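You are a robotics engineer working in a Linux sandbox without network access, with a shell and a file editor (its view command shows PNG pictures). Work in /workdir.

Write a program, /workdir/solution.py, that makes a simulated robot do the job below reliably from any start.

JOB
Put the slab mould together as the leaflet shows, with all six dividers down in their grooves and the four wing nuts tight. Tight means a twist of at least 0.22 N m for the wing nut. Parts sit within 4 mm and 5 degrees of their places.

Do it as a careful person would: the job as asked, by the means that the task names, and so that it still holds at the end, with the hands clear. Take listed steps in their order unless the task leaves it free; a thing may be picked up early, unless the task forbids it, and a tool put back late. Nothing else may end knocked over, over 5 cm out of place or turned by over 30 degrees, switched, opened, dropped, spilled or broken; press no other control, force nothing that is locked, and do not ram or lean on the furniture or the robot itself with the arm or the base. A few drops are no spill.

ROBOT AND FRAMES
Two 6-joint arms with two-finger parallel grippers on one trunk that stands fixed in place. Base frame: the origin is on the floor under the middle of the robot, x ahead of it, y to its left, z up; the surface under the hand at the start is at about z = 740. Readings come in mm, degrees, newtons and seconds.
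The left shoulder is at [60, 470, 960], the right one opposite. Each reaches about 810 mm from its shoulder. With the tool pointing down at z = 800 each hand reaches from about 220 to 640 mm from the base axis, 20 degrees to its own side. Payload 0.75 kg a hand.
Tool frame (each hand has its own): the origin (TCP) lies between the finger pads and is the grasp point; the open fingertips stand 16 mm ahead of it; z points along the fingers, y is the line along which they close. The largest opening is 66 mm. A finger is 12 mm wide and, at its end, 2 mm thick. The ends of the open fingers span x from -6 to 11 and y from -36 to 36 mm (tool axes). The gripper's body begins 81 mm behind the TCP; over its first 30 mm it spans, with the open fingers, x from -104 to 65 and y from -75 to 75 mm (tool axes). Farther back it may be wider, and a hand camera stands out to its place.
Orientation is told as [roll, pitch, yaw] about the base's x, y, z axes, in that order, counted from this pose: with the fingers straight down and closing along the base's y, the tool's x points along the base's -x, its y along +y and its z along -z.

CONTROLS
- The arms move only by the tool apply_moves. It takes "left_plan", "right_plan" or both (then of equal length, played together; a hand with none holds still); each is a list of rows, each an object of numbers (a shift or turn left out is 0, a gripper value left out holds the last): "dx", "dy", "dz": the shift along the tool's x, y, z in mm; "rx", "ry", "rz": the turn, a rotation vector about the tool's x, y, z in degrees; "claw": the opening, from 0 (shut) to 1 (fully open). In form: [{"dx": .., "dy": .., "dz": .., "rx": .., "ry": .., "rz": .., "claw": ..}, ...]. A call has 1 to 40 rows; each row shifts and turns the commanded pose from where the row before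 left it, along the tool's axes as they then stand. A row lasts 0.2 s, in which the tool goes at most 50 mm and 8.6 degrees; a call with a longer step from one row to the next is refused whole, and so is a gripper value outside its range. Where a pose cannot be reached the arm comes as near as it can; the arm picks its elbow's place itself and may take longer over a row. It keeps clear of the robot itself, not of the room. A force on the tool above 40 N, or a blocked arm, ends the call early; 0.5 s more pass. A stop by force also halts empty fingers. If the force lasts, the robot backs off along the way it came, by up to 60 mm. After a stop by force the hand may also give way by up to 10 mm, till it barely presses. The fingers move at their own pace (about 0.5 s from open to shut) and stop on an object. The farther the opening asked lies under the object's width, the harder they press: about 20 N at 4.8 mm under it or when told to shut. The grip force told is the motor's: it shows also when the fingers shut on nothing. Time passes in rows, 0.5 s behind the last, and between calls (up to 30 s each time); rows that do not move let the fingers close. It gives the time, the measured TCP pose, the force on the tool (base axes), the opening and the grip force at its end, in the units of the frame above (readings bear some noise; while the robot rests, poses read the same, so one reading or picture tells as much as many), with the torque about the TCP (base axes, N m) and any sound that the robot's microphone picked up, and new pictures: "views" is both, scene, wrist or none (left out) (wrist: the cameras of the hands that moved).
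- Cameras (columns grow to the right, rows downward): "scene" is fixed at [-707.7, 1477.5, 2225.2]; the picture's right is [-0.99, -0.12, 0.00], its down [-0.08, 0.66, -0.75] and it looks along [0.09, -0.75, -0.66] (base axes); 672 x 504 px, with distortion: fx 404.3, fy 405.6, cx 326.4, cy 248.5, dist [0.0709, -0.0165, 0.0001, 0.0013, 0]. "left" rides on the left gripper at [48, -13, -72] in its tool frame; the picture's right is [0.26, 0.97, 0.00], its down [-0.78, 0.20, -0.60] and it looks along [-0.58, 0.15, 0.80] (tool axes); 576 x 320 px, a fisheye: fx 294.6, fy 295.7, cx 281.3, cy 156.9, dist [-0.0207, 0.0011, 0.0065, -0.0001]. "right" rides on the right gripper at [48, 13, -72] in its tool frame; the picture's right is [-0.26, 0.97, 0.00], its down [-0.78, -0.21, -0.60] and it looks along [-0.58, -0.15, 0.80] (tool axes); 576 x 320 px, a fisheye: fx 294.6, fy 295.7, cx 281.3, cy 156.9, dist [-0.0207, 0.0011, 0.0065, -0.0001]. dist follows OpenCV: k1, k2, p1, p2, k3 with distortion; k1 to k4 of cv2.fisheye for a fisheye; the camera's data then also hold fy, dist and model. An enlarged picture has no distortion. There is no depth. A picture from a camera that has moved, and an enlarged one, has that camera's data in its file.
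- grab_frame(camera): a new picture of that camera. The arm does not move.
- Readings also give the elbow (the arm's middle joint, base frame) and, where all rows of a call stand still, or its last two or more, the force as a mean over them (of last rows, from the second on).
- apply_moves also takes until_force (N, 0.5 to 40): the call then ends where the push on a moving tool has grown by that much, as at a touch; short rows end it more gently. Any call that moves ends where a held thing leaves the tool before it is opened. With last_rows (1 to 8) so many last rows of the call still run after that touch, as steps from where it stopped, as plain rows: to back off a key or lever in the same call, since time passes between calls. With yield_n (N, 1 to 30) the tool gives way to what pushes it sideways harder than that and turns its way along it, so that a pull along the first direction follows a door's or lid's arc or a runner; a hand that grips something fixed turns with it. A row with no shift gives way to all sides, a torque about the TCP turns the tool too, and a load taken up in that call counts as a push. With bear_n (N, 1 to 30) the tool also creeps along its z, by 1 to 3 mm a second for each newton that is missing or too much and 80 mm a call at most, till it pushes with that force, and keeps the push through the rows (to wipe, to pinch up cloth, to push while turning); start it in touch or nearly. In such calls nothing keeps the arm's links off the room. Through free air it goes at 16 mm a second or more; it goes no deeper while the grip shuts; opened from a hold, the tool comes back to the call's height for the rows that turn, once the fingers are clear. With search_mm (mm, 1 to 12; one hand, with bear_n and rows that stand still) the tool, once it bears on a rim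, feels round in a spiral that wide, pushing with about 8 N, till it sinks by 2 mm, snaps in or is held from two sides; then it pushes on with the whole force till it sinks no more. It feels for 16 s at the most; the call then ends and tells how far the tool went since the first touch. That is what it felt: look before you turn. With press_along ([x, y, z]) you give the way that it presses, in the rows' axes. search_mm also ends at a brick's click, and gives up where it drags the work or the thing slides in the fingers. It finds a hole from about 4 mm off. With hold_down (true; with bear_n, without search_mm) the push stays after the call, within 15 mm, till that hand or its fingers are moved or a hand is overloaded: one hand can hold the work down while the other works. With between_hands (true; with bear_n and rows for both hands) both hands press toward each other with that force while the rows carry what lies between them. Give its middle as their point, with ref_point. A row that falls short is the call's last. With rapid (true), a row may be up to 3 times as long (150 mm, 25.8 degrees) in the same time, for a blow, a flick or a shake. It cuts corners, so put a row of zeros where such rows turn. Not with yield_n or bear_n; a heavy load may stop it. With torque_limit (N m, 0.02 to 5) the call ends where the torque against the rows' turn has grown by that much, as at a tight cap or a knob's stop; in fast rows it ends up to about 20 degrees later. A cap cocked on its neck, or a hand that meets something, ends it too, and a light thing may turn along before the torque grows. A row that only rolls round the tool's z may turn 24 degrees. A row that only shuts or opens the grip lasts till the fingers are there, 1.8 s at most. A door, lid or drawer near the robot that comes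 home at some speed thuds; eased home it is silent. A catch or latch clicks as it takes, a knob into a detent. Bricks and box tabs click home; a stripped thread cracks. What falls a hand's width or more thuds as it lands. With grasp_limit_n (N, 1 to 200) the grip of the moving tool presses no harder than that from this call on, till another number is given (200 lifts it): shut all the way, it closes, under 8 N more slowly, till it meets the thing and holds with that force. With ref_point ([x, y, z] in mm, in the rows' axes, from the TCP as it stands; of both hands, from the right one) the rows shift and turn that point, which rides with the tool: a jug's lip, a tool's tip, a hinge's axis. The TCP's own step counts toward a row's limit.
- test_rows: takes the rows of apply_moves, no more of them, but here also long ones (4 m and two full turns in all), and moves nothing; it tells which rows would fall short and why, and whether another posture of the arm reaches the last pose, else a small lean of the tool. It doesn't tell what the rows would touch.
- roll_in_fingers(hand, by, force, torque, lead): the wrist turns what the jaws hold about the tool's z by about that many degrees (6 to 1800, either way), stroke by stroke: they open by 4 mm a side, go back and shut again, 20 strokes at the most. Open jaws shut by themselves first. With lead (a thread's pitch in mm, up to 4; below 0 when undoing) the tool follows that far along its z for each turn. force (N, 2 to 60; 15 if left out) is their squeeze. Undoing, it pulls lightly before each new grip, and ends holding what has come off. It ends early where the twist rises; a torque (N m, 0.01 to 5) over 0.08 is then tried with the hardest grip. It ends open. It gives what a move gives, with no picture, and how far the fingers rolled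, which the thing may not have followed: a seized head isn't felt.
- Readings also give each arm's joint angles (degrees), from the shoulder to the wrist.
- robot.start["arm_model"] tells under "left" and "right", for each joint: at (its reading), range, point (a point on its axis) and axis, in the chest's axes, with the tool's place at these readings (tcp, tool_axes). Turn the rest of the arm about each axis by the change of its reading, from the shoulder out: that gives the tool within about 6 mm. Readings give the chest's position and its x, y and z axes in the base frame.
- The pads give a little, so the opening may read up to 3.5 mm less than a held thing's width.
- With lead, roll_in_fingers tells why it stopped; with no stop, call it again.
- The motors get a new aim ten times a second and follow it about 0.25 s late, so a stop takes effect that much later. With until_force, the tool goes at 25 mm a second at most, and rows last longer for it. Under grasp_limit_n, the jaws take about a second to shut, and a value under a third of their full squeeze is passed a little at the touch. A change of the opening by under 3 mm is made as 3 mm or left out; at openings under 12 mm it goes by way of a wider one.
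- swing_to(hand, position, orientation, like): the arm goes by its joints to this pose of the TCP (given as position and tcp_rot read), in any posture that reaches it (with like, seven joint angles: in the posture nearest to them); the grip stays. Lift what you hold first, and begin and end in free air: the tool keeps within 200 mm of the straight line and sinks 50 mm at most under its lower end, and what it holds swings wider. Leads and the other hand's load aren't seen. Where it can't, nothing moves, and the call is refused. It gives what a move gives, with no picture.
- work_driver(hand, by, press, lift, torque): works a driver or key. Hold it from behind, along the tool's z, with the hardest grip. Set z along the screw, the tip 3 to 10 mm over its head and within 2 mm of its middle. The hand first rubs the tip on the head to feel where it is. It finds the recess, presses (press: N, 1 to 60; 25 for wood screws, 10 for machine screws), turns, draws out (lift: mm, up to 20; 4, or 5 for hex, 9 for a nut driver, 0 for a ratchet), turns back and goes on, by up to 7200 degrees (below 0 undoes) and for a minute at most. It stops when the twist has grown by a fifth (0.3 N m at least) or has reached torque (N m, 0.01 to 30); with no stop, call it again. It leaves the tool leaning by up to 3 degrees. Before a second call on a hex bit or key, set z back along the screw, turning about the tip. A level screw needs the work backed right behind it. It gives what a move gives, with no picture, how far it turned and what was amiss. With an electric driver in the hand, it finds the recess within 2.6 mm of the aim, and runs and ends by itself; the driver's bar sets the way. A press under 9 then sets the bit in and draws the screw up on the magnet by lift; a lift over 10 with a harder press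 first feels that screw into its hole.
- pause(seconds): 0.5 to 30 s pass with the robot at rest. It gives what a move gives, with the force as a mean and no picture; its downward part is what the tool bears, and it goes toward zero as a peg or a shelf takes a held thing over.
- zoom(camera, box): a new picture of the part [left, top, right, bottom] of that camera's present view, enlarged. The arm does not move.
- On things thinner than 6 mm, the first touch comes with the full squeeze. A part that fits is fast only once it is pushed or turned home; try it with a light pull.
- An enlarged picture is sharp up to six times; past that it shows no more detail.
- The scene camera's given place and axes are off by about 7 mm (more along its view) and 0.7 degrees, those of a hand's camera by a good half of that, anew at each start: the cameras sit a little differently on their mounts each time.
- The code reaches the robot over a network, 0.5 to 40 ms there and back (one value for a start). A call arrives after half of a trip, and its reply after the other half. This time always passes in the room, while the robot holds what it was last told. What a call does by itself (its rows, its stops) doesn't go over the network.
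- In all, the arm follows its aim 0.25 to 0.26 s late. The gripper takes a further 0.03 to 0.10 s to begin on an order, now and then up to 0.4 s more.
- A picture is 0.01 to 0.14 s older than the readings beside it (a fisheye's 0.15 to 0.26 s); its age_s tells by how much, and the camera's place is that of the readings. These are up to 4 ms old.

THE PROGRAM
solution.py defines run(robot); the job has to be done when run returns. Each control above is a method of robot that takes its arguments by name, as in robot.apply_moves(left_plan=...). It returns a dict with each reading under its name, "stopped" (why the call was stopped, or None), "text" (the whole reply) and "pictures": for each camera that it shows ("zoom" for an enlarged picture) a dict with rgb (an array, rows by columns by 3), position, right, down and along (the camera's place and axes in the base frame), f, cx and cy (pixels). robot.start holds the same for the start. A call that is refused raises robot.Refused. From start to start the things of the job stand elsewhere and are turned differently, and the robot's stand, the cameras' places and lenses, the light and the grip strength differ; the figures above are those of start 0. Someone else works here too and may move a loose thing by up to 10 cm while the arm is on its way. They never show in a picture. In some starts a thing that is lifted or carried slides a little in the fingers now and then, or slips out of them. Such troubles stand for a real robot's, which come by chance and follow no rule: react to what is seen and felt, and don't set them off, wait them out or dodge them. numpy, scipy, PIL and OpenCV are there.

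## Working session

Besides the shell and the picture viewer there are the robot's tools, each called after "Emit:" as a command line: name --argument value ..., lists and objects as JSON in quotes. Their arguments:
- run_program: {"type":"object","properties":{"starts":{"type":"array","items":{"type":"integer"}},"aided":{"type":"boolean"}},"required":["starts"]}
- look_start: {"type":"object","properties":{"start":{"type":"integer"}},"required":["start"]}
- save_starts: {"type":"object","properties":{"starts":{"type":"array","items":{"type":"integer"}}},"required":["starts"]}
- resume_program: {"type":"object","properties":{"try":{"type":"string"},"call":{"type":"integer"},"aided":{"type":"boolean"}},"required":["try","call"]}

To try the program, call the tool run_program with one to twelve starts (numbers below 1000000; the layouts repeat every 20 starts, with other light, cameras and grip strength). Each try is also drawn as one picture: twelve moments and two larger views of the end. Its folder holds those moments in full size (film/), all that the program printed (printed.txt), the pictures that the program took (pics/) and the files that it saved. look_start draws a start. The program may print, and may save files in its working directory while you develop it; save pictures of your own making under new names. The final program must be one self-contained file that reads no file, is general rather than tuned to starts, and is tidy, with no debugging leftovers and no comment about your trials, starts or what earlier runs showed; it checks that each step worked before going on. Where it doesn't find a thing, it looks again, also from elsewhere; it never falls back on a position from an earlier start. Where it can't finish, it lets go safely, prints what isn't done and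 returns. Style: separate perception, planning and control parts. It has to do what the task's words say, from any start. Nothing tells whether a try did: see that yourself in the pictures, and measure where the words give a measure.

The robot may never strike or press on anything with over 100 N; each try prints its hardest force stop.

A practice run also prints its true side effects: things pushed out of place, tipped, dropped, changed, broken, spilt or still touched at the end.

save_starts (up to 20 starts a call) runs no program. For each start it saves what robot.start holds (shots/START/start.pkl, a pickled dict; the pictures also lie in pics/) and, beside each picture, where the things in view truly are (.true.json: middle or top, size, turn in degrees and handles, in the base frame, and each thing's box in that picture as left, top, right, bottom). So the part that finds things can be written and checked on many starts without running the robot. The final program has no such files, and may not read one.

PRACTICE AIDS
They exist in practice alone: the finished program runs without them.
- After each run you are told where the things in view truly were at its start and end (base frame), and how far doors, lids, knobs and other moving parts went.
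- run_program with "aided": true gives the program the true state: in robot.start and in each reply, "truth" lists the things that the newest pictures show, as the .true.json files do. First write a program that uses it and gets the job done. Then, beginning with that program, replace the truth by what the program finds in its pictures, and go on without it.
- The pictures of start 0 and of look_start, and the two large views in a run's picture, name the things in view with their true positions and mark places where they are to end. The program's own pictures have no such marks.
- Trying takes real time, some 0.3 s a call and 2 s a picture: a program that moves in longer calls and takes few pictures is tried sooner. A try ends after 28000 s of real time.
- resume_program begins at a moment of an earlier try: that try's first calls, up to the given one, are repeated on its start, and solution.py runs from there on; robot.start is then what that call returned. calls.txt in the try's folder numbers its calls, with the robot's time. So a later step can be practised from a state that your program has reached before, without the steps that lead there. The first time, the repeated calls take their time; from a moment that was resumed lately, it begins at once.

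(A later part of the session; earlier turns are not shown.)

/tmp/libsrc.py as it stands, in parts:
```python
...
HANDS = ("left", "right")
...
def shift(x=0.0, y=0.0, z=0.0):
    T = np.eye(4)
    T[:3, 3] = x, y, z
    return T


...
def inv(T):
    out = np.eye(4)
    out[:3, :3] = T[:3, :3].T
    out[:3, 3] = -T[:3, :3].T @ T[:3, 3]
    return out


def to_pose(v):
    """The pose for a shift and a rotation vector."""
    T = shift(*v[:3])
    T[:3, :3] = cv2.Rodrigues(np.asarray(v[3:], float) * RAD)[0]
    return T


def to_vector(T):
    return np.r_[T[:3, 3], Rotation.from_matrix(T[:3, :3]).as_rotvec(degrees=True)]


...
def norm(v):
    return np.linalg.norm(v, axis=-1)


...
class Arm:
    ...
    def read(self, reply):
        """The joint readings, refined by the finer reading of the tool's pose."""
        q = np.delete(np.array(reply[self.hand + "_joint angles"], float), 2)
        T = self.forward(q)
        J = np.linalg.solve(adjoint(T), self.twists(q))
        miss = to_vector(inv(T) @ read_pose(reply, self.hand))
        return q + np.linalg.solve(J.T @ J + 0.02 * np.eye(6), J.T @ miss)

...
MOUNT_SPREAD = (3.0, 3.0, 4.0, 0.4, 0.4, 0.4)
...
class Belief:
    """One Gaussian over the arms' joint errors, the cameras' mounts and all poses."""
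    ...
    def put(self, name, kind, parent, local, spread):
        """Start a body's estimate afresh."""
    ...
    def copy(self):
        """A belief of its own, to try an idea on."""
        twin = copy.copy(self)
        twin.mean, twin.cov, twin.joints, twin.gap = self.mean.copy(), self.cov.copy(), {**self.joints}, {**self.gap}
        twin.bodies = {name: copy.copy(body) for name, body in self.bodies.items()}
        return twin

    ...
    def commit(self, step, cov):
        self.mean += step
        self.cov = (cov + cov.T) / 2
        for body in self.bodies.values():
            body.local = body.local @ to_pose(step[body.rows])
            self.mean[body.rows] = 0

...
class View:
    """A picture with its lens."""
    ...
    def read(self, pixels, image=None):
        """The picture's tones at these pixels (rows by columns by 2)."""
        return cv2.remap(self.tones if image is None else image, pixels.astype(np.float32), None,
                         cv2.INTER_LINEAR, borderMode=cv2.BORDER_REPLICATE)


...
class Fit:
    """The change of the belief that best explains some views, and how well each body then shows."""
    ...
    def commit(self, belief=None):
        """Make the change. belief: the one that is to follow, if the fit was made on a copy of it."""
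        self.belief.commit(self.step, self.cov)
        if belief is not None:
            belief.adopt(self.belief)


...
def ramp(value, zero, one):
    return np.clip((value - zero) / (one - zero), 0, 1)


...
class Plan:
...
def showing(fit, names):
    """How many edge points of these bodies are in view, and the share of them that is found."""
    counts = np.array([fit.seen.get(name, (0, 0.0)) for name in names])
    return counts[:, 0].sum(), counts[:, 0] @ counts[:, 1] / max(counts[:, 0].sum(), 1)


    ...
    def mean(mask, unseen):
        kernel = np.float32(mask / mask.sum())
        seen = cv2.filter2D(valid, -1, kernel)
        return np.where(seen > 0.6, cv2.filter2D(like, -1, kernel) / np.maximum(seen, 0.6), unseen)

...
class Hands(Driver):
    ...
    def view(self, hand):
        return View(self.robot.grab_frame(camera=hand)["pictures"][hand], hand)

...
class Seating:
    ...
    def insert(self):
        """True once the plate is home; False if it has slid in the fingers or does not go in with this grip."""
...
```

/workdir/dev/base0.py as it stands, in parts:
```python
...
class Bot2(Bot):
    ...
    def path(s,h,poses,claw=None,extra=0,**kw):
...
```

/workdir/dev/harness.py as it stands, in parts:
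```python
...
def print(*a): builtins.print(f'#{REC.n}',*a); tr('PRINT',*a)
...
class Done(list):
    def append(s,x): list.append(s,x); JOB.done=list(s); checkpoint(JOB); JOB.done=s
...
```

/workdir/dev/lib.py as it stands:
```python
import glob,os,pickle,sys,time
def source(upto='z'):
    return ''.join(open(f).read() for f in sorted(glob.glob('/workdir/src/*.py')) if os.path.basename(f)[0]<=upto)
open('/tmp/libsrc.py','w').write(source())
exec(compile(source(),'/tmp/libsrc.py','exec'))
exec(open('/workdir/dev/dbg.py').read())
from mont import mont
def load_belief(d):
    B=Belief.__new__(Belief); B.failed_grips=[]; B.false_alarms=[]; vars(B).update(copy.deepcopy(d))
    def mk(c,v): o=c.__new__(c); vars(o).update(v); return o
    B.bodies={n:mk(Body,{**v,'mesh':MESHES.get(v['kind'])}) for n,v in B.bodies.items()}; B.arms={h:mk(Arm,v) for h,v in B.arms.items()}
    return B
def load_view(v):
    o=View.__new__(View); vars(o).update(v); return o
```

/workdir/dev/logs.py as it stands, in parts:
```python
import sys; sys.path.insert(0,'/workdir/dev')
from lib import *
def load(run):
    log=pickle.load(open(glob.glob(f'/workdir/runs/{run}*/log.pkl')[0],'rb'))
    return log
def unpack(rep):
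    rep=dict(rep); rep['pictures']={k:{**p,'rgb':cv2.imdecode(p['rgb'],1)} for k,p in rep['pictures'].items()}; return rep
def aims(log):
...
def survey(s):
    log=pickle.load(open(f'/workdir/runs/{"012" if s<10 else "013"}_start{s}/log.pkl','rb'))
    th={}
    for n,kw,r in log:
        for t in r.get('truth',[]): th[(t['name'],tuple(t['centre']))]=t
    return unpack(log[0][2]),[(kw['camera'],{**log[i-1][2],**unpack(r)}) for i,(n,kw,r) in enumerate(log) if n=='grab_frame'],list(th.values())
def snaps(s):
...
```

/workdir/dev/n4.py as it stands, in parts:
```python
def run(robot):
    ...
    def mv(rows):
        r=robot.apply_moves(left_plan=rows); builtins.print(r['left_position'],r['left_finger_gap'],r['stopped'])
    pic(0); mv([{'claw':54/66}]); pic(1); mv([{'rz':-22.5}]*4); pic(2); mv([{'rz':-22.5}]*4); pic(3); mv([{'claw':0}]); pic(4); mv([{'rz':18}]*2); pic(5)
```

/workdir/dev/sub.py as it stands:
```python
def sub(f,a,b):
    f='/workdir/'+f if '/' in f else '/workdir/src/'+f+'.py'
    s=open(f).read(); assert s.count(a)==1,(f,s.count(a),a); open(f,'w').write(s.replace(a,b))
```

```bash
cd /workdir; cat > /tmp/cal4.py <<'EOF'
import sys; sys.path.insert(0,'/workdir/dev')
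from logs import *
log=load('037_start315')
st=unpack(log[0][2])
B=Belief(st)
for i,(n,kw,r) in enumerate(log[:8]): print(i,n,{k:v for k,v in kw.items() if 'plan' not in k}, None if isinstance(r,str) else (r.get('left_finger_gap'),list(r.get('pictures',{}))))
V=[View(st['pictures']['left'],'left')]+[View(unpack(r)['pictures']['left'],'left') for n,kw,r in log[1:30] if n=='grab_frame' and kw['camera']=='left'][:3]
print(B.bodies['left camera'].local[:3,3])
ims=[cv2.resize(v.rgb[...,::-1],None,fx=1.5,fy=1.5,interpolation=cv2.INTER_CUBIC) for v in V]
cv2.imwrite('/tmp/cal315.png',np.vstack([np.hstack(ims[:2]),np.hstack(ims[2:4])]))
hand='left'; camera, fingers = hand + " camera", [hand + " finger+", hand + " finger-"]
for offset in ((0, 0, 0), *itertools.product((-3, 3), (-3, 3), (-7, 7))):
    twin = B.copy()
    twin.put(camera, "camera", hand, B.bodies[camera].local @ shift(*offset), MOUNT_SPREAD)
    f=Fit(twin, V[:2], fingers); f.commit()
    print(offset, twin.bodies[camera].local[:3,3].round(1), to_vector(inv(B.bodies[camera].local)@twin.bodies[camera].local).round(1), f.seen, round(f.surprise,1))
EOF
python3 /tmp/cal4.py; sed -n 180,238p src/b_shapes.py; grep -n "MATERIALS" -A14 src/b_shapes.py | head -40
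```

```text
0 start {} (66.0, ['scene', 'right', 'left'])
1 swing_to {'hand': 'left', 'position': [280.2, 72.0, 1058.8], 'orientation': [1.2, 0.5999999999999881, -0.2000000000000003], 'like': [61.1, 20.8, 0.0, 61.8, 0.0, 98.8, 60.8]} (66.0, [])
2 swing_to {'hand': 'right', 'position': [310.1, -169.6, 1095.7], 'orientation': [-0.9999999999999998, 0.6999999999999819, 0.4000000000000003], 'like': [50.3, 7.6, 0.0, 73.6, 0.0, 100.2, 49.9]} (66.0, [])
3 apply_moves {} (66.0, [])
4 grab_frame {'camera': 'left'} (None, ['left'])
5 grab_frame {'camera': 'right'} (None, ['right'])
6 apply_moves {} (66.0, [])
7 grab_frame {'camera': 'left'} (None, ['left'])
[ 47.91 -12.95 -72.39]
(0, 0, 0) [ 49.7 -14.8 -72.3] [-1.3 -1.8 -1.2 -0.4 -0.1  0.2] {np.str_('left finger+'): (86, 0.9302325581395349), np.str_('left finger-'): (92, 0.8478260869565217)} 1.8
(-3, -3, -7) [ 49.7 -14.9 -72.3] [-1.4 -1.9 -1.2 -0.4 -0.   0.2] {np.str_('left finger+'): (86, 0.9302325581395349), np.str_('left finger-'): (92, 0.8478260869565217)} 3.7
(-3, -3, 7) [ 49.7 -14.9 -72.2] [-1.4 -1.9 -1.2 -0.4  0.   0.2] {np.str_('left finger+'): (86, 0.9302325581395349), np.str_('left finger-'): (92, 0.8478260869565217)} 5.9
(-3, 3, -7) [ 49.7 -14.8 -72.3] [-1.4 -1.8 -1.3 -0.4 -0.   0.2] {np.str_('left finger+'): (86, 0.9302325581395349), np.str_('left finger-'): (92, 0.8478260869565217)} 5.9
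(-3, 3, 7) [ 49.7 -14.9 -72.3] [-1.4 -1.8 -1.2 -0.4 -0.   0.2] {np.str_('left finger+'): (86, 0.9302325581395349), np.str_('left finger-'): (92, 0.8478260869565217)} 8.2
(3, -3, -7) [ 49.7 -14.7 -72.3] [-1.2 -1.8 -1.3 -0.4 -0.1  0.2] {np.str_('left finger+'): (86, 0.9302325581395349), np.str_('left finger-'): (92, 0.8478260869565217)} 5.4
(3, -3, 7) [ 49.7 -14.7 -72.2] [-1.2 -1.9 -1.2 -0.4 -0.1  0.2] {np.str_('left finger+'): (86, 0.9302325581395349), np.str_('left finger-'): (92, 0.8478260869565217)} 7.6
(3, 3, -7) [ 49.7 -14.7 -72.4] [-1.2 -1.8 -1.3 -0.4 -0.1  0.2] {np.str_('left finger+'): (86, 0.9302325581395349), np.str_('left finger-'): (92, 0.8478260869565217)} 7.6
(3, 3, 7) [ 48.1 -10.6 -65.8] [ 2.3 -3.6  5.6 -0.6 -0.8  1.2] {np.str_('left finger+'): (90, 0.9666666666666667), np.str_('left finger-'): (106, 0.8773584905660378)} 19.5

def nut_mesh():
    mesh = Mesh().upright(circle(0, 0, HUB_RADIUS), 0, HUB_HEIGHT, "nut", blur=0.1)
    mesh.upright(circle(0, 0, BORE_RADIUS, 16), -0.01, HUB_HEIGHT + 0.01, "bore", blur=0.1, solid=False)
    for sign in (-1, 1):
        mesh.plate([(sign * x, z) for x, z in WING], WING_THICKNESS, "nut", blur=0.25)
    return mesh.done()


# Sections of a finger: tool z, x from and to, inner and outer face from the half opening.
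FINGER = [(TIP_Z, -1.9, 7.8, 0.0, 1.3), (-27.5, -17.0, 16.9, 4.2, 19.6), (-58.0, -28.0, 33.0, 6.5, 26.0)]
KNUCKLE = [((16, 31), (12, 27), (-58, -47)), ((-28, 33), (6.5, 34), (-76, -58))]
# Boxes of the gripper's rail, body, bracket and camera.
PALM = [((-24, 28), (-76, 76), (-102, -76)), ((-26, 30), (-26, 26), (-215, -102)),
        ((-106, -26), (-26, 26), (-145, -92)), ((28, 67), (-34, 34), (-111, -65))]


def finger_mesh(sign):
    rings = [[(x, sign * y, z) for x, y in rectangle((x0, x1), (y0, y1))] for z, x0, x1, y0, y1 in FINGER]
    mesh = Mesh().loft(rings[0], rings[1], "robot", blur=0.1).loft(rings[1], rings[2], "robot", blur=None)
    for xs, ys, zs in KNUCKLE:
        mesh.box(xs, sign * np.array(ys), zs, "robot", blur=None)
    return mesh.done()


def palm_mesh():
    mesh = Mesh()
    for xs, ys, zs in PALM:
        mesh.box(xs, ys, zs, "robot", blur=None)
    return mesh.done()


def build_meshes():
    return {
        "base": base_mesh(),
        "side": wall_mesh("side", [(-END_U, END_GROOVE), (END_U, END_GROOVE)] + [(u, GROOVE) for u in SHORT_U]),
        "end": wall_mesh("end", [(-LONG_V, GROOVE), (LONG_V, GROOVE)]),
        "long": divider_mesh("long", SHORT_U, True),
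        "short": divider_mesh("short", (-LONG_V, LONG_V), False),
        "nut": nut_mesh(),
        "wall holder": holder_mesh(WALL_HOLDER, WALL_SLOTS, (-5, 115)),
        "divider holder": holder_mesh(DIVIDER_HOLDER, DIVIDER_SLOTS, (-48, 48)),
        "finger+": finger_mesh(1),
        "finger-": finger_mesh(-1),
        "palm": palm_mesh(),
        "forearm": Mesh().box((-45, 45), (-45, 45), (-40, 350), "robot", blur=None).done(),
    }


# The holders' frames have x along the parts that stand in them. Slots: kind and place.
WALL_HOLDER, DIVIDER_HOLDER = (310.0, 190.0), (245.0, 236.0)
WALL_SLOTS = [("end", 55.0, -70.0), ("end", 55.0, -26.0), ("side", 0.0, 20.0), ("side", 0.0, 70.0)]
DIVIDER_SLOTS = [(kind, 0.0, y) for kind, y in zip(["long"] * 2 + ["short"] * 4, range(100, -101, -40))]

SLOTS = {"base": [], "wall holder": WALL_SLOTS, "divider holder": DIVIDER_SLOTS}

MESHES = build_meshes()


27:MATERIALS = {
28-    "table": ((135, 148, 150), 0.0),
29-    "base": ((238, 208, 135), 0.6),
30-    "holder": ((205, 172, 102), 0.45),
31-    "side": ((250, 218, 135), 0.7),
32-    "sink": ((200, 170, 95), 0.0),
33-    "end": ((188, 138, 92), 0.6),
34-    "long": ((245, 243, 238), 0.45),
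35-    "short": ((120, 165, 198), 0.65),
36-    "steel": ((150, 140, 118), 0.0),
37-    "nut": ((58, 60, 63), 0.0),
38-    "bore": ((22, 20, 18), 0.0),
39-    "robot": ((38, 36, 34), 0.0),
40-}
41-
--
85:        colour, shade = MATERIALS[material]
86-        self.tris += tris
87-        self.tri_look += [np.r_[tones(colour), shade]] * len(tris)
88-        if blur is not None:
89-            for i in range(len(low)):
90-                self.edges += [(low[i], low2[i], wall[i], -cap, blur), (high[i], high2[i], wall[i], cap, blur),
91-                               (low[i], high[i], wall[i], wall[i - 1], blur)]
92-        if solid:
93-            both = np.r_[low, high]
94-            self.solids.append((both.min(0), both.max(0)))
95-        return self
96-
97-    def upright(self, outline, z0, z1, material, **how):
98-        return self.loft([(x, y, z0) for x, y in outline], [(x, y, z1) for x, y in outline], material, **how)
99-
```

View /tmp/cal315.png

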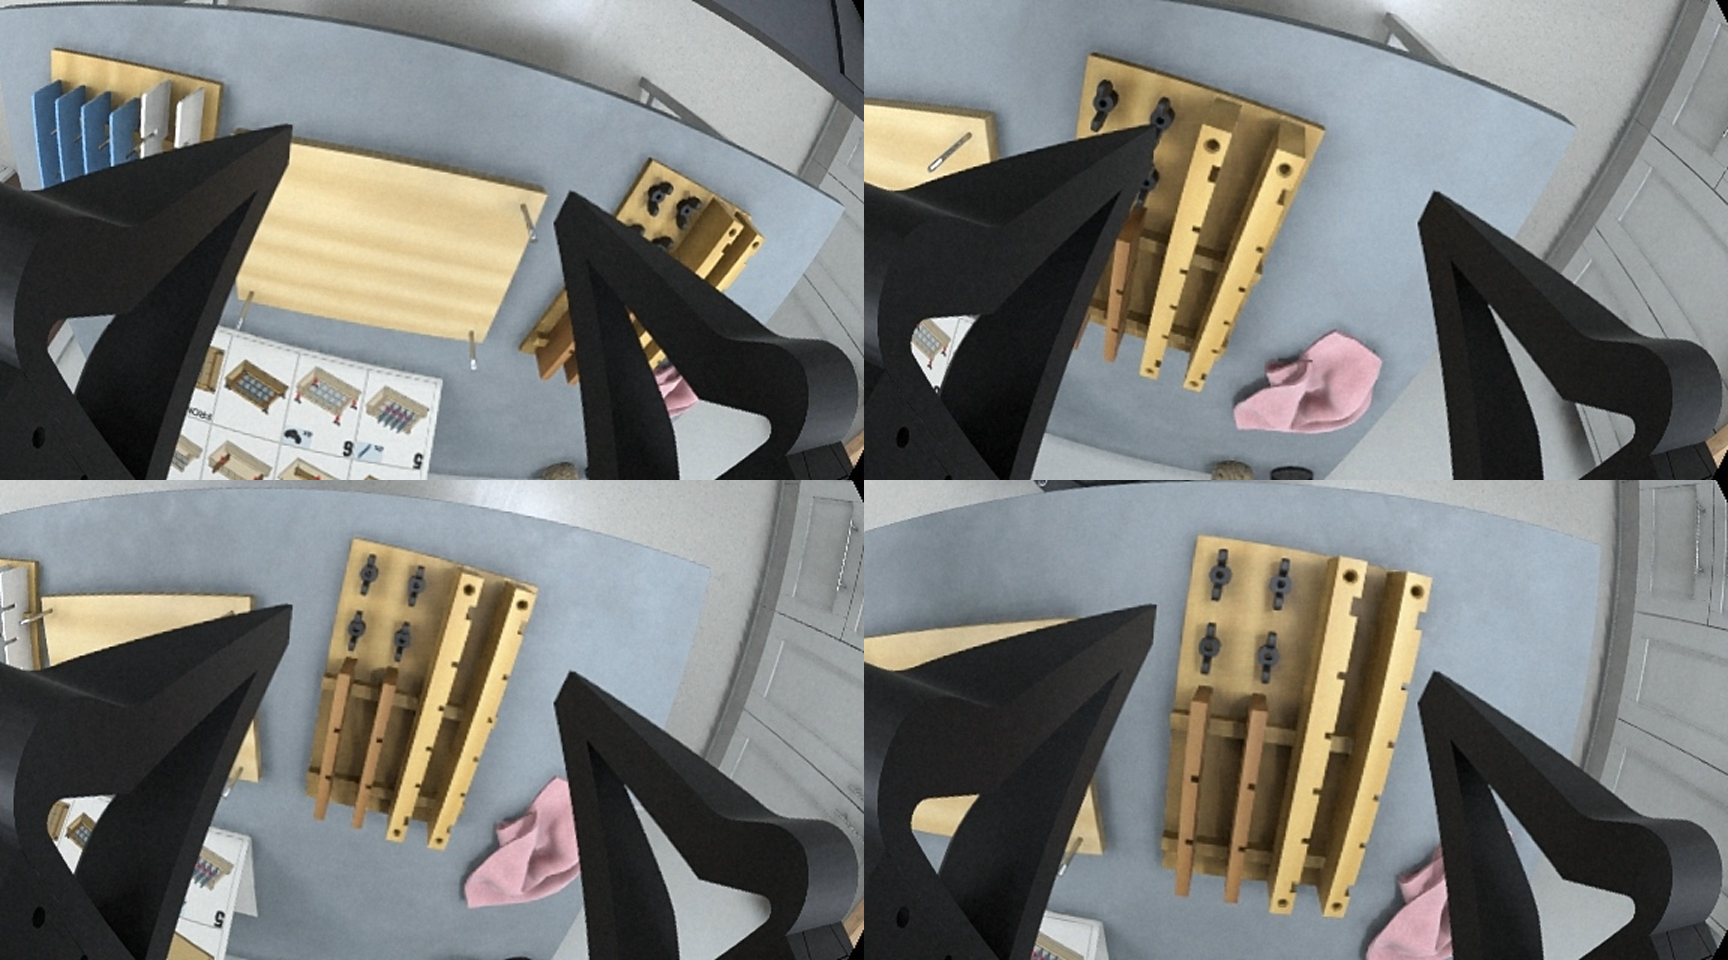

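```bash
cd /workdir; sed -n 20,26p src/b_shapes.py; sed -n 41,56p src/b_shapes.py; cat > /tmp/cal5.py <<'EOF'
import sys; sys.path.insert(0,'/workdir/dev')
from logs import *
import json
data=pickle.load(open('/tmp/cal.pkl','rb'))
cases=[]
for name,st,pics,final in data:
    st=unpack(st)
    for h in HANDS:
        cases.append((name,h,st,[st['pictures'][h],{**pics[h][0],'rgb':cv2.imdecode(pics[h][0]['rgb'],1)}],None))
log=load('037_start315'); st0=unpack(log[0][2])
for h,i in (('left',4),('right',5)): cases.append(('037_315',h,st0,[st0['pictures'][h],unpack(log[i][2])['pictures'][h]],None))
def pic(path):
    j=json.load(open(path[:-3]+'json')); j['rgb']=cv2.imread(path)[...,::-1].copy(); return j
print(json.load(open('runs/036_start315/pics/005_left.json')))
print({k:v for k,v in st0['pictures']['left'].items() if k!='rgb'})
EOF
python3 /tmp/cal5.py
```

```text
WING = [(6.0, 2.6), (13.8, 4.4), (19.8, 12.0), (19.8, 20.2), (18.8, 22.7), (16.5, 23.8), (12.2, 23.8), (10.0, 22.6),
        (6.0, 12.0)]
NUT_MIDDLE = np.array([0.0, 0.0, 12.0])
TIP_Z = 15.5
MAX_GAP = 66.0

# Colour of an upward face, and how much darker (in log brightness) an upright one is.


def tones(rgb, floor=12.0):
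    """Log brightness, red against green and blue against both."""
    r, g, b = np.moveaxis(np.log(np.asarray(rgb, np.float32) + np.float32(floor)), -1, 0)
    return np.stack([0.3 * r + 0.55 * g + 0.15 * b, r - g, b - (r + g) / 2], -1)


def triangulate(ring):
    """Ear clipping of a flat ring of points."""
    normal = np.cross(ring, np.roll(ring, -1, 0)).sum(0)
    left, out = list(range(len(ring))), []
    while len(left) > 2:
        for k in range(len(left)):
            ear = [left[k - 1], left[k], left[(k + 1) % len(left)]]
            a, b, c = ring[ear]
{'position': [241.3, 457.1, 1053.5], 'right': [-0.2579, 0.9661, 0.0041], 'down': [0.7791, 0.2054, 0.5923], 'along': [0.5713, 0.1559, -0.8058], 'f': 294.6, 'cx': 281.3, 'cy': 156.9, 'fy': 295.7, 'dist': [-0.0207, 0.0011, 0.0065, -0.0001], 'model': 'fisheye', 'age_s': 0.204}
{'position': array([ 233. ,   57.7, 1131.4]), 'right': array([-0.25,  0.97,  0.02]), 'down': array([0.78, 0.19, 0.59]), 'along': array([ 0.57,  0.17, -0.81]), 'f': 294.6, 'cx': 281.3, 'cy': 156.9, 'fy': 295.7, 'dist': array([-0.02,  0.  ,  0.01, -0.  ]), 'model': 'fisheye', 'age_s': 0.203}
```

```bash
cd /workdir; cat > /tmp/cal5.py <<'EOF'
import sys; sys.path.insert(0,'/workdir/dev')
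from logs import *
import json
part=int(sys.argv[1])
data=pickle.load(open('/tmp/cal.pkl','rb'))
cases=[]
for name,st,pics,final in data:
    st=unpack(st)
    for h in HANDS:
        cases.append((name,h,st,[st['pictures'][h],{**pics[h][0],'rgb':cv2.imdecode(pics[h][0]['rgb'],1)}],final[h]))
log=load('037_start315'); st0=unpack(log[0][2])
for h,i in (('left',4),('right',5)): cases+=[('037_315',h,st0,[st0['pictures'][h],unpack(log[i][2])['pictures'][h]],None)]*4
def pic(path):
    j=json.load(open(path[:-3]+'json')); j['rgb']=cv2.imread(path)[...,::-1].copy(); return j
for d in sorted(glob.glob('runs/036_start*')):
    for h in HANDS:
        f=sorted(glob.glob(f'{d}/pics/*_{h}.png'))
        cases.append((d,h,st0,[pic(f[0]),pic(f[1])],None))
def outline(fit):
    steps=[]
    for e in fit.edges:
        light=np.float32(np.clip(e.view.rgb.max(-1)/e.view.level,0.3,0.6))
        sides=e.view.read(e.pixels[:,None]+np.array([-2.5,2.5])[:,None]*e.normal[:,None],light)
        steps+=list((sides[:,1]-sides[:,0])*np.sign(e.contrast[:,0]))
    return np.mean(steps)/0.3 if steps else 0
def calib(B,h,V,M):
    fingers=[h+' finger+',h+' finger-']; out=[]
    for o in [(0,0,0),*itertools.product((-3,3),(-3,3),(-7,7))]:
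        twin=B.copy(); twin.put(h+' camera','camera',h,M@shift(*o),MOUNT_SPREAD)
        f=Fit(twin,V,fingers); f.commit()
        out.append((twin.bodies[h+' camera'].local,sum(showing(f,[x])[1] for x in fingers),outline(f)))
    return out
rng=np.random.default_rng(part); S=np.array([2.4,2.45,4.7,.26,.25,.29]); rec=[]
for name,h,st,P,final in cases[part::2] if 0 else [c for k,c in enumerate(cases) if (k//2)%2==part]:
    B=Belief(st); V=[View(p,h) for p in P]
    first=calib(B,h,V,B.bodies[h+' camera'].local); ref=max(first,key=lambda o:o[2])
    allc=[first]+[calib(B,h,V,ref[0]@to_pose(rng.normal(size=6)*S*1.3)) for _ in range(3)]
    rec.append((name,h,final,ref,allc))
pickle.dump(rec,open(f'/tmp/cal5_{part}.pkl','wb'))
EOF
time (OMP_NUM_THREADS=1 python3 /tmp/cal5.py 0 & OMP_NUM_THREADS=1 python3 /tmp/cal5.py 1; wait)
cat > /tmp/cal6.py <<'EOF'
import sys; sys.path.insert(0,'/workdir/dev')
from logs import *
rec=sum((pickle.load(open(f'/tmp/cal5_{p}.pkl','rb')) for p in (0,1)),[])
bad={1:0,2:0}; n=0; good=[];wrong=[]
for name,h,final,ref,allc in rec:
    if final is not None and norm((final-ref[0])[:3,3])>1.5: print('ref differs from final',name,h,(final-ref[0])[:3,3],ref[1:])
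    for c in allc:
        n+=1
        for k in (1,2):
            b=max(c,key=lambda o:o[k]); e=norm((b[0]-ref[0])[:3,3])
            if e>1.5: bad[k]+=1; print(k,name,h,round(e,1),np.round(b[1:],2),np.round(ref[1:],2))
        for o in c:
            e=norm((o[0]-ref[0])[:3,3]); (good if e<1.0 else wrong).append((o[2]-ref[2],e,o[2]))
print(n,bad); good=np.array(good);wrong=np.array(wrong)
print('good',len(good),np.percentile(good[:,2],[0,1,10,50]),'wrong',len(wrong),np.percentile(wrong[wrong[:,1]>2,0],[50,90,99,100]))
EOF
python3 /tmp/cal6.py
```

```text
Traceback (most recent call last):
  File "/tmp/cal5.py", line 37, in <module>
    allc=[first]+[calib(B,h,V,ref[0]@to_pose(rng.normal(size=6)*S*1.3)) for _ in range(3)]
                  ~~~~~^^^^^^^^^^^^^^^^^^^^^^^^^^^^^^^^^^^^^^^^^^^^^^^^
  File "/tmp/cal5.py", line 31, in calib
    out.append((twin.bodies[h+' camera'].local,sum(showing(f,[x])[1] for x in fingers),outline(f)))
                                                                                       ~~~~~~~^^^
  File "/tmp/cal5.py", line 23, in outline
    sides=e.view.read(e.pixels[:,None]+np.array([-2.5,2.5])[:,None]*e.normal[:,None],light)
  File "/tmp/libsrc.py", line 687, in read
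    return cv2.remap(self.tones if image is None else image, pixels.astype(np.float32), None,
           ~~~~~~~~~^^^^^^^^^^^^^^^^^^^^^^^^^^^^^^^^^^^^^^^^^^^^^^^^^^^^^^^^^^^^^^^^^^^^^^^^^
cv2.error: OpenCV(4.12.0) /io/opencv/modules/imgproc/src/imgwarp.cpp:1703: error: (-215:Assertion failed) !_map1.empty() in function 'remap'

Traceback (most recent call last):
  File "/tmp/cal5.py", line 37, in <module>
    allc=[first]+[calib(B,h,V,ref[0]@to_pose(rng.normal(size=6)*S*1.3)) for _ in range(3)]
                  ~~~~~^^^^^^^^^^^^^^^^^^^^^^^^^^^^^^^^^^^^^^^^^^^^^^^^
  File "/tmp/cal5.py", line 31, in calib
    out.append((twin.bodies[h+' camera'].local,sum(showing(f,[x])[1] for x in fingers),outline(f)))
                                                                                       ~~~~~~~^^^
  File "/tmp/cal5.py", line 23, in outline
    sides=e.view.read(e.pixels[:,None]+np.array([-2.5,2.5])[:,None]*e.normal[:,None],light)
  File "/tmp/libsrc.py", line 687, in read
    return cv2.remap(self.tones if image is None else image, pixels.astype(np.float32), None,
           ~~~~~~~~~^^^^^^^^^^^^^^^^^^^^^^^^^^^^^^^^^^^^^^^^^^^^^^^^^^^^^^^^^^^^^^^^^^^^^^^^^
cv2.error: OpenCV(4.12.0) /io/opencv/modules/imgproc/src/imgwarp.cpp:1703: error: (-215:Assertion failed) !_map1.empty() in function 'remap'


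real	2m59.475s
user	3m2.369s
sys	0m0.700s
Traceback (most recent call last):
  File "/tmp/cal6.py", line 3, in <module>
    rec=sum((pickle.load(open(f'/tmp/cal5_{p}.pkl','rb')) for p in (0,1)),[])
  File "/tmp/cal6.py", line 3, in <genexpr>
    rec=sum((pickle.load(open(f'/tmp/cal5_{p}.pkl','rb')) for p in (0,1)),[])
                         ~~~~^^^^^^^^^^^^^^^^^^^^^^^^^^^
FileNotFoundError: [Errno 2] No such file or directory: '/tmp/cal5_0.pkl'
```

```bash
cd /workdir; sed -i 's/    for e in fit.edges:/    for e in [e for e in fit.edges if len(e.pixels)]:/' /tmp/cal5.py
time (OMP_NUM_THREADS=1 python3 /tmp/cal5.py 0 & OMP_NUM_THREADS=1 python3 /tmp/cal5.py 1; wait); python3 /tmp/cal6.py
```

```text
ref differs from final 029_start103 right [-1.64 -2.29  4.9 ] (np.float64(1.8599114064230342), np.float32(0.90665436))
1 037_315 left 7.9 [1.84 0.68] [1.78 0.89]
1 037_315 left 7.9 [1.84 0.69] [1.78 0.89]
1 037_315 left 7.9 [1.84 0.68] [1.78 0.89]
1 037_315 left 8.0 [1.84 0.68] [1.78 0.89]
1 runs/036_start315 left 7.9 [1.83 0.69] [1.78 0.89]
1 runs/036_start315 left 7.9 [1.83 0.69] [1.78 0.89]
1 runs/036_start315 left 8.1 [1.83 0.69] [1.78 0.89]
1 runs/036_start315 left 7.9 [1.83 0.69] [1.78 0.89]
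1 runs/036_start317 left 8.1 [1.75 0.66] [1.74 0.9 ]
1 029_start108 left 8.2 [1.8  0.65] [1.79 0.87]
1 029_start108 left 8.2 [1.8  0.65] [1.79 0.87]
1 029_start114 right 7.5 [1.69 0.67] [1.87 0.9 ]
2 029_start114 right 7.5 [1.69 0.67] [1.87 0.9 ]
1 037_315 left 7.9 [1.84 0.68] [1.78 0.89]
1 037_315 left 8.0 [1.83 0.68] [1.78 0.89]
1 037_315 left 8.0 [1.83 0.68] [1.78 0.89]
1 037_315 left 8.0 [1.84 0.69] [1.78 0.89]
1 037_315 left 7.9 [1.84 0.68] [1.78 0.89]
1 037_315 left 7.9 [1.84 0.68] [1.78 0.89]
1 runs/036_start314 left 9.2 [1.81 0.67] [1.76 0.9 ]
1 runs/036_start316 left 8.2 [1.79 0.7 ] [1.74 0.93]
1 runs/036_start316 left 8.0 [1.77 0.7 ] [1.74 0.93]
744 {1: 21, 2: 1}
good 5842 [0.4  0.85 0.89 0.92] wrong 854 [-0.28 -0.21 -0.17 -0.12]
real	3m2.852s
user	5m56.863s
sys	0m0.954s
```

```bash
cd /workdir; cp -r src src_bak7; cat dev/sub.py; python3 - <<'EOF'
import sys; sys.path.insert(0,'/workdir/dev')
from sub import sub
sub('f_find','''def find_mount(belief, hand, views):
    """How a camera sits on its hand: the fit, on a copy of the belief, that best meets the fingers' outlines."""
    camera, fingers, fits = hand + " camera", [hand + " finger+", hand + " finger-"], []
    for offset in ((0, 0, 0), *itertools.product((-3, 3), (-3, 3), (-7, 7))):
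        twin = belief.copy()
        twin.put(camera, "camera", hand, belief.bodies[camera].local @ shift(*offset), MOUNT_SPREAD)
        fits.append(Fit(twin, views, fingers))
    return max(fits, key=lambda fit: sum(showing(fit, [finger])[1] for finger in fingers))
''','''def outline_share(fit):
    """How far the fitted edges have dark on one side and light on the other, which a finger's own shading has not."""
    steps = [0.0]
    for edges in fit.edges:
        if len(edges.pixels):
            light = np.float32(ramp(edges.view.rgb.max(-1) / edges.view.level, 0.3, 0.6))
            sides = edges.view.read(edges.pixels[:, None] + np.c_[[-2.5, 2.5]] * edges.normal[:, None], light)
            steps += list((sides[:, 1] - sides[:, 0]) * np.sign(edges.contrast[:, 0]))
    return np.sum(steps) / max(len(steps), 120)


def find_mount(belief, hand, views):
    """How a camera sits on its hand: the fit, on a copy of the belief, that best meets the fingers' outlines."""
    camera, fits = hand + " camera", []
    for offset in itertools.product((0, -5, 5), (0, -5, 5), (0, -8, 8)):
        twin = belief.copy()
        twin.put(camera, "camera", hand, belief.bodies[camera].local @ shift(*offset), MOUNT_SPREAD)
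        fits.append(Fit(twin, views, [hand + " finger+", hand + " finger-"]))
    best = max(map(outline_share, fits))
    return next(fit for fit in fits if outline_share(fit) > best - 0.04)
''')
EOF
cat > /tmp/cal7.py <<'EOF'
import sys; sys.path.insert(0,'/workdir/dev')
exec(open('/tmp/cal5.py').read().split('def outline')[0])
rng=np.random.default_rng(part+10); S=np.array([2.4,2.45,4.7,.26,.25,.29])
rec=pickle.load(open(f'/tmp/cal5_{part}.pkl','rb')); out=[]
for (name,h,st,P,final),(_,_,_,ref,_) in zip([c for k,c in enumerate(cases) if (k//2)%2==part],rec):
    B0=Belief(st); V=[View(p,h) for p in P]
    for rep in range(2):
        B=B0.copy()
        if rep: B.put(h+' camera','camera',h,ref[0]@to_pose(rng.normal(size=6)*S*1.4),MOUNT_SPREAD)
        t=time.time(); f=find_mount(B,h,V); f.commit(B); e=norm((B.bodies[h+' camera'].local-ref[0])[:3,3])
        out.append((e,outline_share(f),time.time()-t))
        if e>1.0: print(name,h,rep,np.round(out[-1],2))
out=np.array(out); print(len(out),np.percentile(out,[0,5,50,95,100],axis=0))
EOF
python3 -c "import sys; sys.path.insert(0,'/workdir/dev'); import lib"; time (OMP_NUM_THREADS=1 python3 /tmp/cal7.py 0 & OMP_NUM_THREADS=1 python3 /tmp/cal7.py 1; wait)
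```

```text
def sub(f,a,b):
    f='/workdir/'+f if '/' in f else '/workdir/src/'+f+'.py'
    s=open(f).read(); assert s.count(a)==1,(f,s.count(a),a); open(f,'w').write(s.replace(a,b))
188 [[0.   0.84 0.88]
 [0.06 0.86 1.35]
 [0.14 0.91 1.48]
 [0.53 0.94 1.72]
 [0.68 0.95 1.85]]
184 [[0.   0.84 1.1 ]
 [0.06 0.88 1.4 ]
 [0.13 0.91 1.52]
 [0.62 0.94 1.77]
 [0.86 0.97 2.  ]]
real	4m46.359s
user	9m20.461s
sys	0m1.084s
```

```bash
cd /workdir; cat src/m_drive.py; cat src/l_haul.py src/p_haul.py
```

```text
# ----------------------------------------------------------------------------
# Control: moving the hands in the believed world
# ----------------------------------------------------------------------------

PLAY = np.array([0.26, 0.55, 0.36, 0.06, 0.04, 0.24])
ROW_KEYS = ("dx", "dy", "dz", "rx", "ry", "rz")


class Trouble(Exception):
    """A step that did not work."""


class Moved(Trouble):
    """A thing that is not where it was believed to be."""

    def __init__(self, name):
        super().__init__(f"the {name} is not where it was")
        self.name = name


class Dropped(Trouble):
    """A part that has left the fingers."""

    def __init__(self, name):
        super().__init__(f"the {name} has slipped out of the hand")
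        self.name = name


class Driver:
    """Keeps each arm's aim ahead of its goal by the droop and friction that the readings show."""

    def __init__(self, robot, belief):
        self.robot, self.belief, self.reply = robot, belief, robot.start
        self.goal = {hand: belief.joints[hand].copy() for hand in HANDS}
        self.lead = {hand: np.zeros(6) for hand in HANDS}
        self.drag = {hand: np.zeros(6) for hand in HANDS}
        self.aim = {hand: read_pose(robot.start, hand) for hand in HANDS}
        self.adrift = set(HANDS)

    def note(self, reply):
        self.reply = reply
        self.belief.follow(reply)
        return reply

    def anchor(self, hand):
        """Give the arm the aim that is kept here as an absolute one, so that the two agree."""
        aim = self.aim[hand]
        turn = Rotation.from_matrix((aim @ TOOL_DOWN)[:3, :3]).as_euler("xyz", degrees=True)
        self.adrift.discard(hand)
        try:
            self.note(self.robot.swing_to(hand=hand, position=aim[:3, 3].tolist(), orientation=turn.tolist(),
                                          like=list(self.reply[hand + "_joint angles"])))
        except self.robot.Refused:
            return
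        self.rebase(hand)

    def rebase(self, hand):
        """Take the place where the arm has come to rest as its goal."""
        self.lead[hand] = self.lead[hand] + self.goal[hand] - self.belief.joints[hand]
        self.goal[hand] = self.belief.joints[hand].copy()

    def intended(self, hand):
        """Where the hand would be if nothing held it back."""
        return self.belief.arms[hand].forward(self.belief.true_joints(hand, self.goal[hand]))

    def line(self, hand, *poses):
        """Readings along straight lines from the intended pose through these poses."""
        path, start = [self.goal[hand]], self.intended(hand)
        for end in poses:
            step = to_vector(inv(start) @ end)
            count = int(max(norm(step[:3]) / 12, norm(step[3:]) / 4)) + 1
            for k in range(1, count + 1):
                q = self.belief.readings_for(hand, blend(start, end, k / count))
                if q is None:
                    raise Trouble(f"the {hand} hand can't reach far enough")
                q[5] = path[-1][5] + wrap(q[5] - path[-1][5])
                path.append(q)
            start = end

    def timing(self, paths, speed, turn):
        """The readings wanted in each row, easing in and out."""
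        spans = {}
        for hand, path in paths.items():
            poses = [self.belief.arms[hand].forward(q) for q in path]
            steps = np.array([to_vector(inv(A) @ B) for A, B in zip(poses, poses[1:])])
            spans[hand] = np.r_[0, np.cumsum(np.maximum(norm(steps[:, :3]) / speed, norm(steps[:, 3:]) / turn) + 1e-9)]
        longest = max(span[-1] for span in spans.values())
        count = int(np.ceil(longest + min(longest, 1.4)))
        pace = np.minimum(np.minimum(np.arange(1, count + 1) * 0.6, np.arange(count, 0, -1) * 0.45), 1)
        share = np.cumsum(pace) / pace.sum()
        return {hand: np.array([np.interp(share * spans[hand][-1], spans[hand], joint) for joint in path.T]).T
                for hand, path in paths.items()}

    def move(self, paths, speed=36.0, turn=7.0, **how):
        return self.play(self.timing(paths, speed, turn), **how)

    def play(self, goals, claws=None, rest=2, touching=False, push=None, **options):
        """Send one row for each goal. push: hand -> force that it is to exert through these rows."""
        claws = claws or {}
        count = max([len(rows) for rows in goals.values()] + [0]) + rest
        plans, rapid = {}, False
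        for hand in {*goals, *claws}:
            arm, rows = self.belief.arms[hand], []
            for q in goals.get(hand, []):
                drag = np.clip(self.drag[hand] + (q - self.goal[hand]) / 0.04, -1, 1)
                self.lead[hand] = self.lead[hand] + PLAY * (drag - self.drag[hand])
                self.goal[hand], self.drag[hand] = q, drag
                T = arm.forward(q + self.lead[hand] + arm.yielding(q, (push or {}).get(hand)))
                step = to_vector(inv(self.aim[hand]) @ T)
                rapid |= norm(step[:3]) > 49.5 or norm(step[3:]) > 8.5
                rows.append(dict(zip(ROW_KEYS, map(float, step))))
                self.aim[hand] = T
            rows += [{"dx": 0.0} for _ in range(count - len(rows))]
            if hand in claws:
                rows[0]["claw"] = float(np.clip(claws[hand] / MAX_GAP, 0, 1))
            plans[hand + "_plan"] = rows
        if rapid:
            options["rapid"] = True
        for first in range(0, count, 40):
            if not self.send({key: rows[first:first + 40] for key, rows in plans.items()}, options):
                for hand in {*goals, *claws}:
                    self.lose_aim(hand)
                return False
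        if not touching:
            for hand in goals:
                self.rebase(hand)
        return True

    def send(self, plans, options):
        """True if the rows ran to their end."""
        try:
            reply = self.note(self.robot.apply_moves(**plans, **options))
        except self.robot.Refused:
            return False
        return not reply["stopped"] and "out of reach" not in reply["text"]

    def roll(self, hand, rows, **options):
        """Send rows that only work the grip or roll the tool about its axis. True if they ran to their end."""
        if not self.send({hand + "_plan": rows}, options):
            self.lose_aim(hand)
            return False
        angle = sum(row.get("rz", 0) for row in rows)
        self.aim[hand] = self.aim[hand] @ rot_z(angle)
        self.goal[hand] = self.goal[hand] + self.belief.arms[hand].mirror * angle * np.eye(6)[5]
        self.rebase(hand)
        return True

    def lose_aim(self, hand):
        """After a stop the arm goes on from about where it stands."""
        self.aim[hand], self.goal[hand] = read_pose(self.reply, hand), self.belief.joints[hand].copy()
        self.adrift.add(hand)

    def go(self, hand, *poses, claw=None, **how):
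        return self.move({hand: self.line(hand, *poses)}, claws=None if claw is None else {hand: claw}, **how)

    def shiver(self, hand, poses):
        """Go through these poses, one in each row, in touch with something."""
        rows = [self.belief.readings_for(hand, T) for T in poses]
        if any(q is None for q in rows):
            raise Trouble(f"the {hand} hand can't reach far enough")
        self.play({hand: unwound([self.goal[hand], *rows])[1:]}, touching=True)

    def lag(self, hand):
        """How far the hand is held back from its intended place."""
        return (self.belief.pose(hand) - self.intended(hand))[:3, 3]

    def grip(self, hand, opening, rest=4):
        self.play({}, {hand: opening}, rest)
        return self.belief.gap[hand]
# ----------------------------------------------------------------------------
# Planning: hauling the base by two studs to where the nuts can be turned
# ----------------------------------------------------------------------------

STUD_GRIP_Z = STUD_TOP - 28.0
BASE_FRICTION = 7.0


def obstacle_outlines(belief):
    """Points around the holders and the nuts."""
    rings = [apply(belief.pose(name), [(x, y, 0) for x, y in rectangle(*MESHES[name].solids[0].T[:2])])[:, :2]
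             for name in ("wall holder", "divider holder")]
    return np.concatenate([np.linspace(ring, np.roll(ring, 1, 0), 16, False).reshape(-1, 2) for ring in rings]
                          + [circle(*middle_of(belief, name)[:2], 20, 8) for name in nuts_of(belief)])


def base_clearance(centres, yaw, obstacles):
    return box_distance(np.abs((obstacles - centres[:, None]) @ rot_z(yaw)[:2, :2]) - MESHES["base"].high[:2]).min(1)


def spot_costs(belief, centres, yaw, obstacles):
    """How ill these places suit the base: studs far from both shoulders, things close by, overhang."""
    R = rot_z(yaw)[:2, :2]
    shoulders = np.array([belief.arms[hand].shoulder[:2] for hand in HANDS])
    far = norm((centres[:, None] + np.array(STUDS) @ R.T)[:, :, None] - shoulders).min(2).max(1)
    clear = base_clearance(centres, yaw, obstacles)
    near_edge = centres[:, 0] - np.abs(R[0]) @ MESHES["base"].high[:2]
    overhang = belief.front - near_edge
    return (np.maximum(overhang + 12, 0) + 0.5 * np.maximum(far - 555, 0) + 3 * np.maximum(far - 580, 0)
            + 0.6 * np.maximum(28 - clear, 0) + 3 * np.maximum(14 - clear, 0) + 0.15 * abs(wrap(yaw - 90, 180))
            + 0.06 * centres[:, 0] + 0.03 * np.abs(centres[:, 1] - 30)
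            + 3 * np.maximum(ROBOT_FRONT + 69 - near_edge, 0) + 3 * np.maximum(overhang - 55, 0))


def densified(corners):
    """Places (x, y, yaw) in short steps through these corners."""
    return np.concatenate([np.linspace(a, b, int(max(norm(b[:2] - a[:2]) / 8, abs(b[2] - a[2]) / 3)) + 1, False)
                           for a, b in zip(corners, corners[1:])] + [corners[-1:]])


def plan_haul(belief, tolerance):
    """Places (x, y, yaw) that lead the base to the best spot; None if it stands well enough."""
    T, obstacles = belief.pose("base"), obstacle_outlines(belief)
    now = np.r_[T[:2, 3], yaw_of(T)]
    centres = np.stack(np.meshgrid(np.arange(340, 560, 5.0), now[1] + np.arange(-110, 111, 5.0)), -1).reshape(-1, 2)
    yaws = now[2] + wrap(np.arange(72, 109, 3) - now[2], 180)
    costs = np.array([spot_costs(belief, centres, yaw, obstacles) + 0.02 * abs(yaw - now[2])
                      + 0.01 * norm(centres - now[:2]) for yaw in yaws])
    if spot_costs(belief, circle(*now[:2], 3, 8), now[2], obstacles).min() < costs.min() + tolerance:
        return None
    k, n = np.unravel_index(costs.argmin(), costs.shape)
    goal = np.r_[centres[n], yaws[k]]

    def badness(path):
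        clear = np.array([base_clearance(place[None, :2], place[2], obstacles)[0] for place in path])
        rear = [place[0] + np.abs(rot_z(place[2])[0, :2]) @ MESHES["base"].high[:2] for place in path]
        return (np.maximum(14 - clear, 0).sum() + np.maximum(np.subtract(rear, belief.back - 8), 0).sum()
                + 0.03 * norm(np.diff(path, axis=0)).sum())

    vias = itertools.product((goal[0], goal[0] + 25, goal[0] + 50, now[0]), (now[1], *goal[1] + np.arange(-40, 41, 10)))
    paths = [np.array([now, goal])] + [np.array([now, (*via, now[2]), (*via, goal[2]), goal]) for via in vias]
    return min(map(densified, paths), key=badness)


def stud_grip(place, stud, heading, lean):
    return tool_pose(apply(planar(*place[:2], TABLE_Z, place[2]), (*stud, STUD_GRIP_Z)), heading, lean) @ shift(*-PAD)


def haul_forces(start, end, studs):
    """The forces on two studs that draw the base from one place to the next, against the friction of its corners."""
    A, B = (planar(x, y, 0, yaw) for x, y, yaw in (start, end))
    corners = np.c_[rectangle(*MESHES["base"].solids[0].T[:2]), np.zeros(4)]

    def wrenches(points):
        arms = np.asarray(points)[:, :2] @ blend(A, B, 0.5)[:2, :2].T
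        return np.hstack([[(1, 0, 0), (0, 1, 0), (-y, x, 0)] for x, y in arms])

    drag = BASE_FRICTION / 4 * unit(apply(B, corners) - apply(A, corners))
    return (np.linalg.pinv(wrenches(studs)) @ wrenches(corners) @ drag.ravel()).reshape(2, 3)


def stud_holds(belief, room, hand, stud, places):
    """Ways (cost, (stud, heading, lean), poses) in which a hand can hold a stud at these places of the base."""
    arm, holds = belief.arms[hand], []
    ahead = bearing(arm.shoulder, stud_grip(places[0], stud, 0, 0)[:3, 3])
    for heading, lean in itertools.product(ahead + np.arange(-90, 91, 15), range(0, 37, 6)):
        poses = [stud_grip(place, stud, heading, lean) for place in places]
        if all(arm.stretch(T) < STRETCH_LIMIT for T in poses):
            cost = 0.3 * lean + sum(access(belief, room, hand, T, 40, (0, 50)) for T in poses) / len(poses)
            holds.append((cost, (stud, heading, lean), poses))
    return ranked(holds)


def pulling_cost(pulls, heading):
    """Jaws should close along the forces that they exert, so that these do not rest on friction."""
    return 1.5 * np.mean((pulls @ rot_z(heading)[:3, 0]) ** 2) + 0.2 * np.mean(norm(pulls) ** 2)


def plan_stage(belief, path):
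    """The longest first part of a path that two hands can haul, and each one's (stud, heading, lean)."""
    room = Room(belief, family(belief, "base"))
    count = max(int((np.abs(path[:, 2] - path[0, 2]) < 42).sum()), 2)
    while count >= 2:
        holds = {(hand, stud): stud_holds(belief, room, hand, stud, path[[0, count // 2, count - 1]])
                 for hand, stud in itertools.product(HANDS, STUDS)}
        pairs = []
        for studs in itertools.permutations(STUDS, 2):
            forces = np.array([haul_forces(a, b, studs) for a, b in zip(path, path[1:count])])
            rated = [ranked((cost + pulling_cost(pulls, grip[1]), grip, poses)
                            for cost, grip, poses in holds[hand, stud])[:10]
                     for hand, stud, pulls in zip(HANDS, studs, forces.swapaxes(0, 1))]
            pairs += [(left[0] + right[0], left, right) for left, right in itertools.product(*rated)]
        for _, (_, left, lefts), (_, right, rights) in ranked(pairs):
            if lefts[0][1, 3] > rights[0][1, 3] + 60 and min(hands_apart(A, B, 40) for A, B in zip(lefts, rights)) > 30:
                return path[:count], {"left": left, "right": right}
        count = count * 2 // 3
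    return None, None
# ----------------------------------------------------------------------------
# Control: hauling the base
# ----------------------------------------------------------------------------

STUD_WIDTH = 6.0


def haul(hands, path, grips):
    """Take two studs and draw the base along the places (x, y, yaw) of a path."""
    belief = hands.belief

    def poses():
        T = belief.pose("base")
        return {hand: stud_grip((*T[:2, 3], yaw_of(T)), *grips[hand]) for hand in HANDS}

    hands.park(*HANDS)
    hands.travel({hand: shift(z=60) @ T for hand, T in poses().items()}, dict.fromkeys(HANDS, 44))
    for hand in HANDS:
        hands.look(hand)
    for hand, T in poses().items():
        hands.approach(hand, T, 1.5)
    hands.play({}, dict.fromkeys(HANDS, 0), 4)
    held = all(abs(belief.gap[hand] - STUD_WIDTH) < 2.5 for hand in HANDS)
    if held:
        before = {hand: inv(belief.pose(hand)) @ belief.pose("base") @ shift(*grips[hand][0], STUD_GRIP_Z)
                  for hand in HANDS}
        for first in range(0, len(path) - 1, 4):
            part = path[first:first + 5]
            targets = {hand: [stud_grip(place, *grips[hand]) for place in part[1:]] for hand in HANDS}
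            push = dict(zip(HANDS, haul_forces(part[0], part[-1], [grips[hand][0] for hand in HANDS])))
            if not hands.move({hand: hands.line(hand, *targets[hand]) for hand in HANDS}, speed=7, touching=True,
                              push=push, rest=0):
                break
        a, b = (np.array([*grips[hand][0], 0]) for hand in HANDS)
        p, q = ((belief.pose(hand) @ before[hand])[:3, 3] for hand in HANDS)
        T = planar(*(p + q)[:2] / 2, TABLE_Z, bearing(p, q) - bearing(a, b)) @ shift(*-(a + b) / 2)
        belief.put("base", "base", None, T, (4, 4, 0, 0, 0, 1.5))
        hands.move({hand: hands.line(hand, belief.pose(hand)) for hand in HANDS}, touching=True, rest=0)
    hands.play({}, dict.fromkeys(HANDS, 44), 3)
    hands.move({hand: hands.line(hand, hands.above(hand, 80)) for hand in HANDS})
    belief.loosen("base", (1.5, 1.5, 0, 0, 0, 0.5))
    for hand in HANDS:
        hands.look(hand)
    if not held:
        raise Trouble("a hand missed its stud")
```

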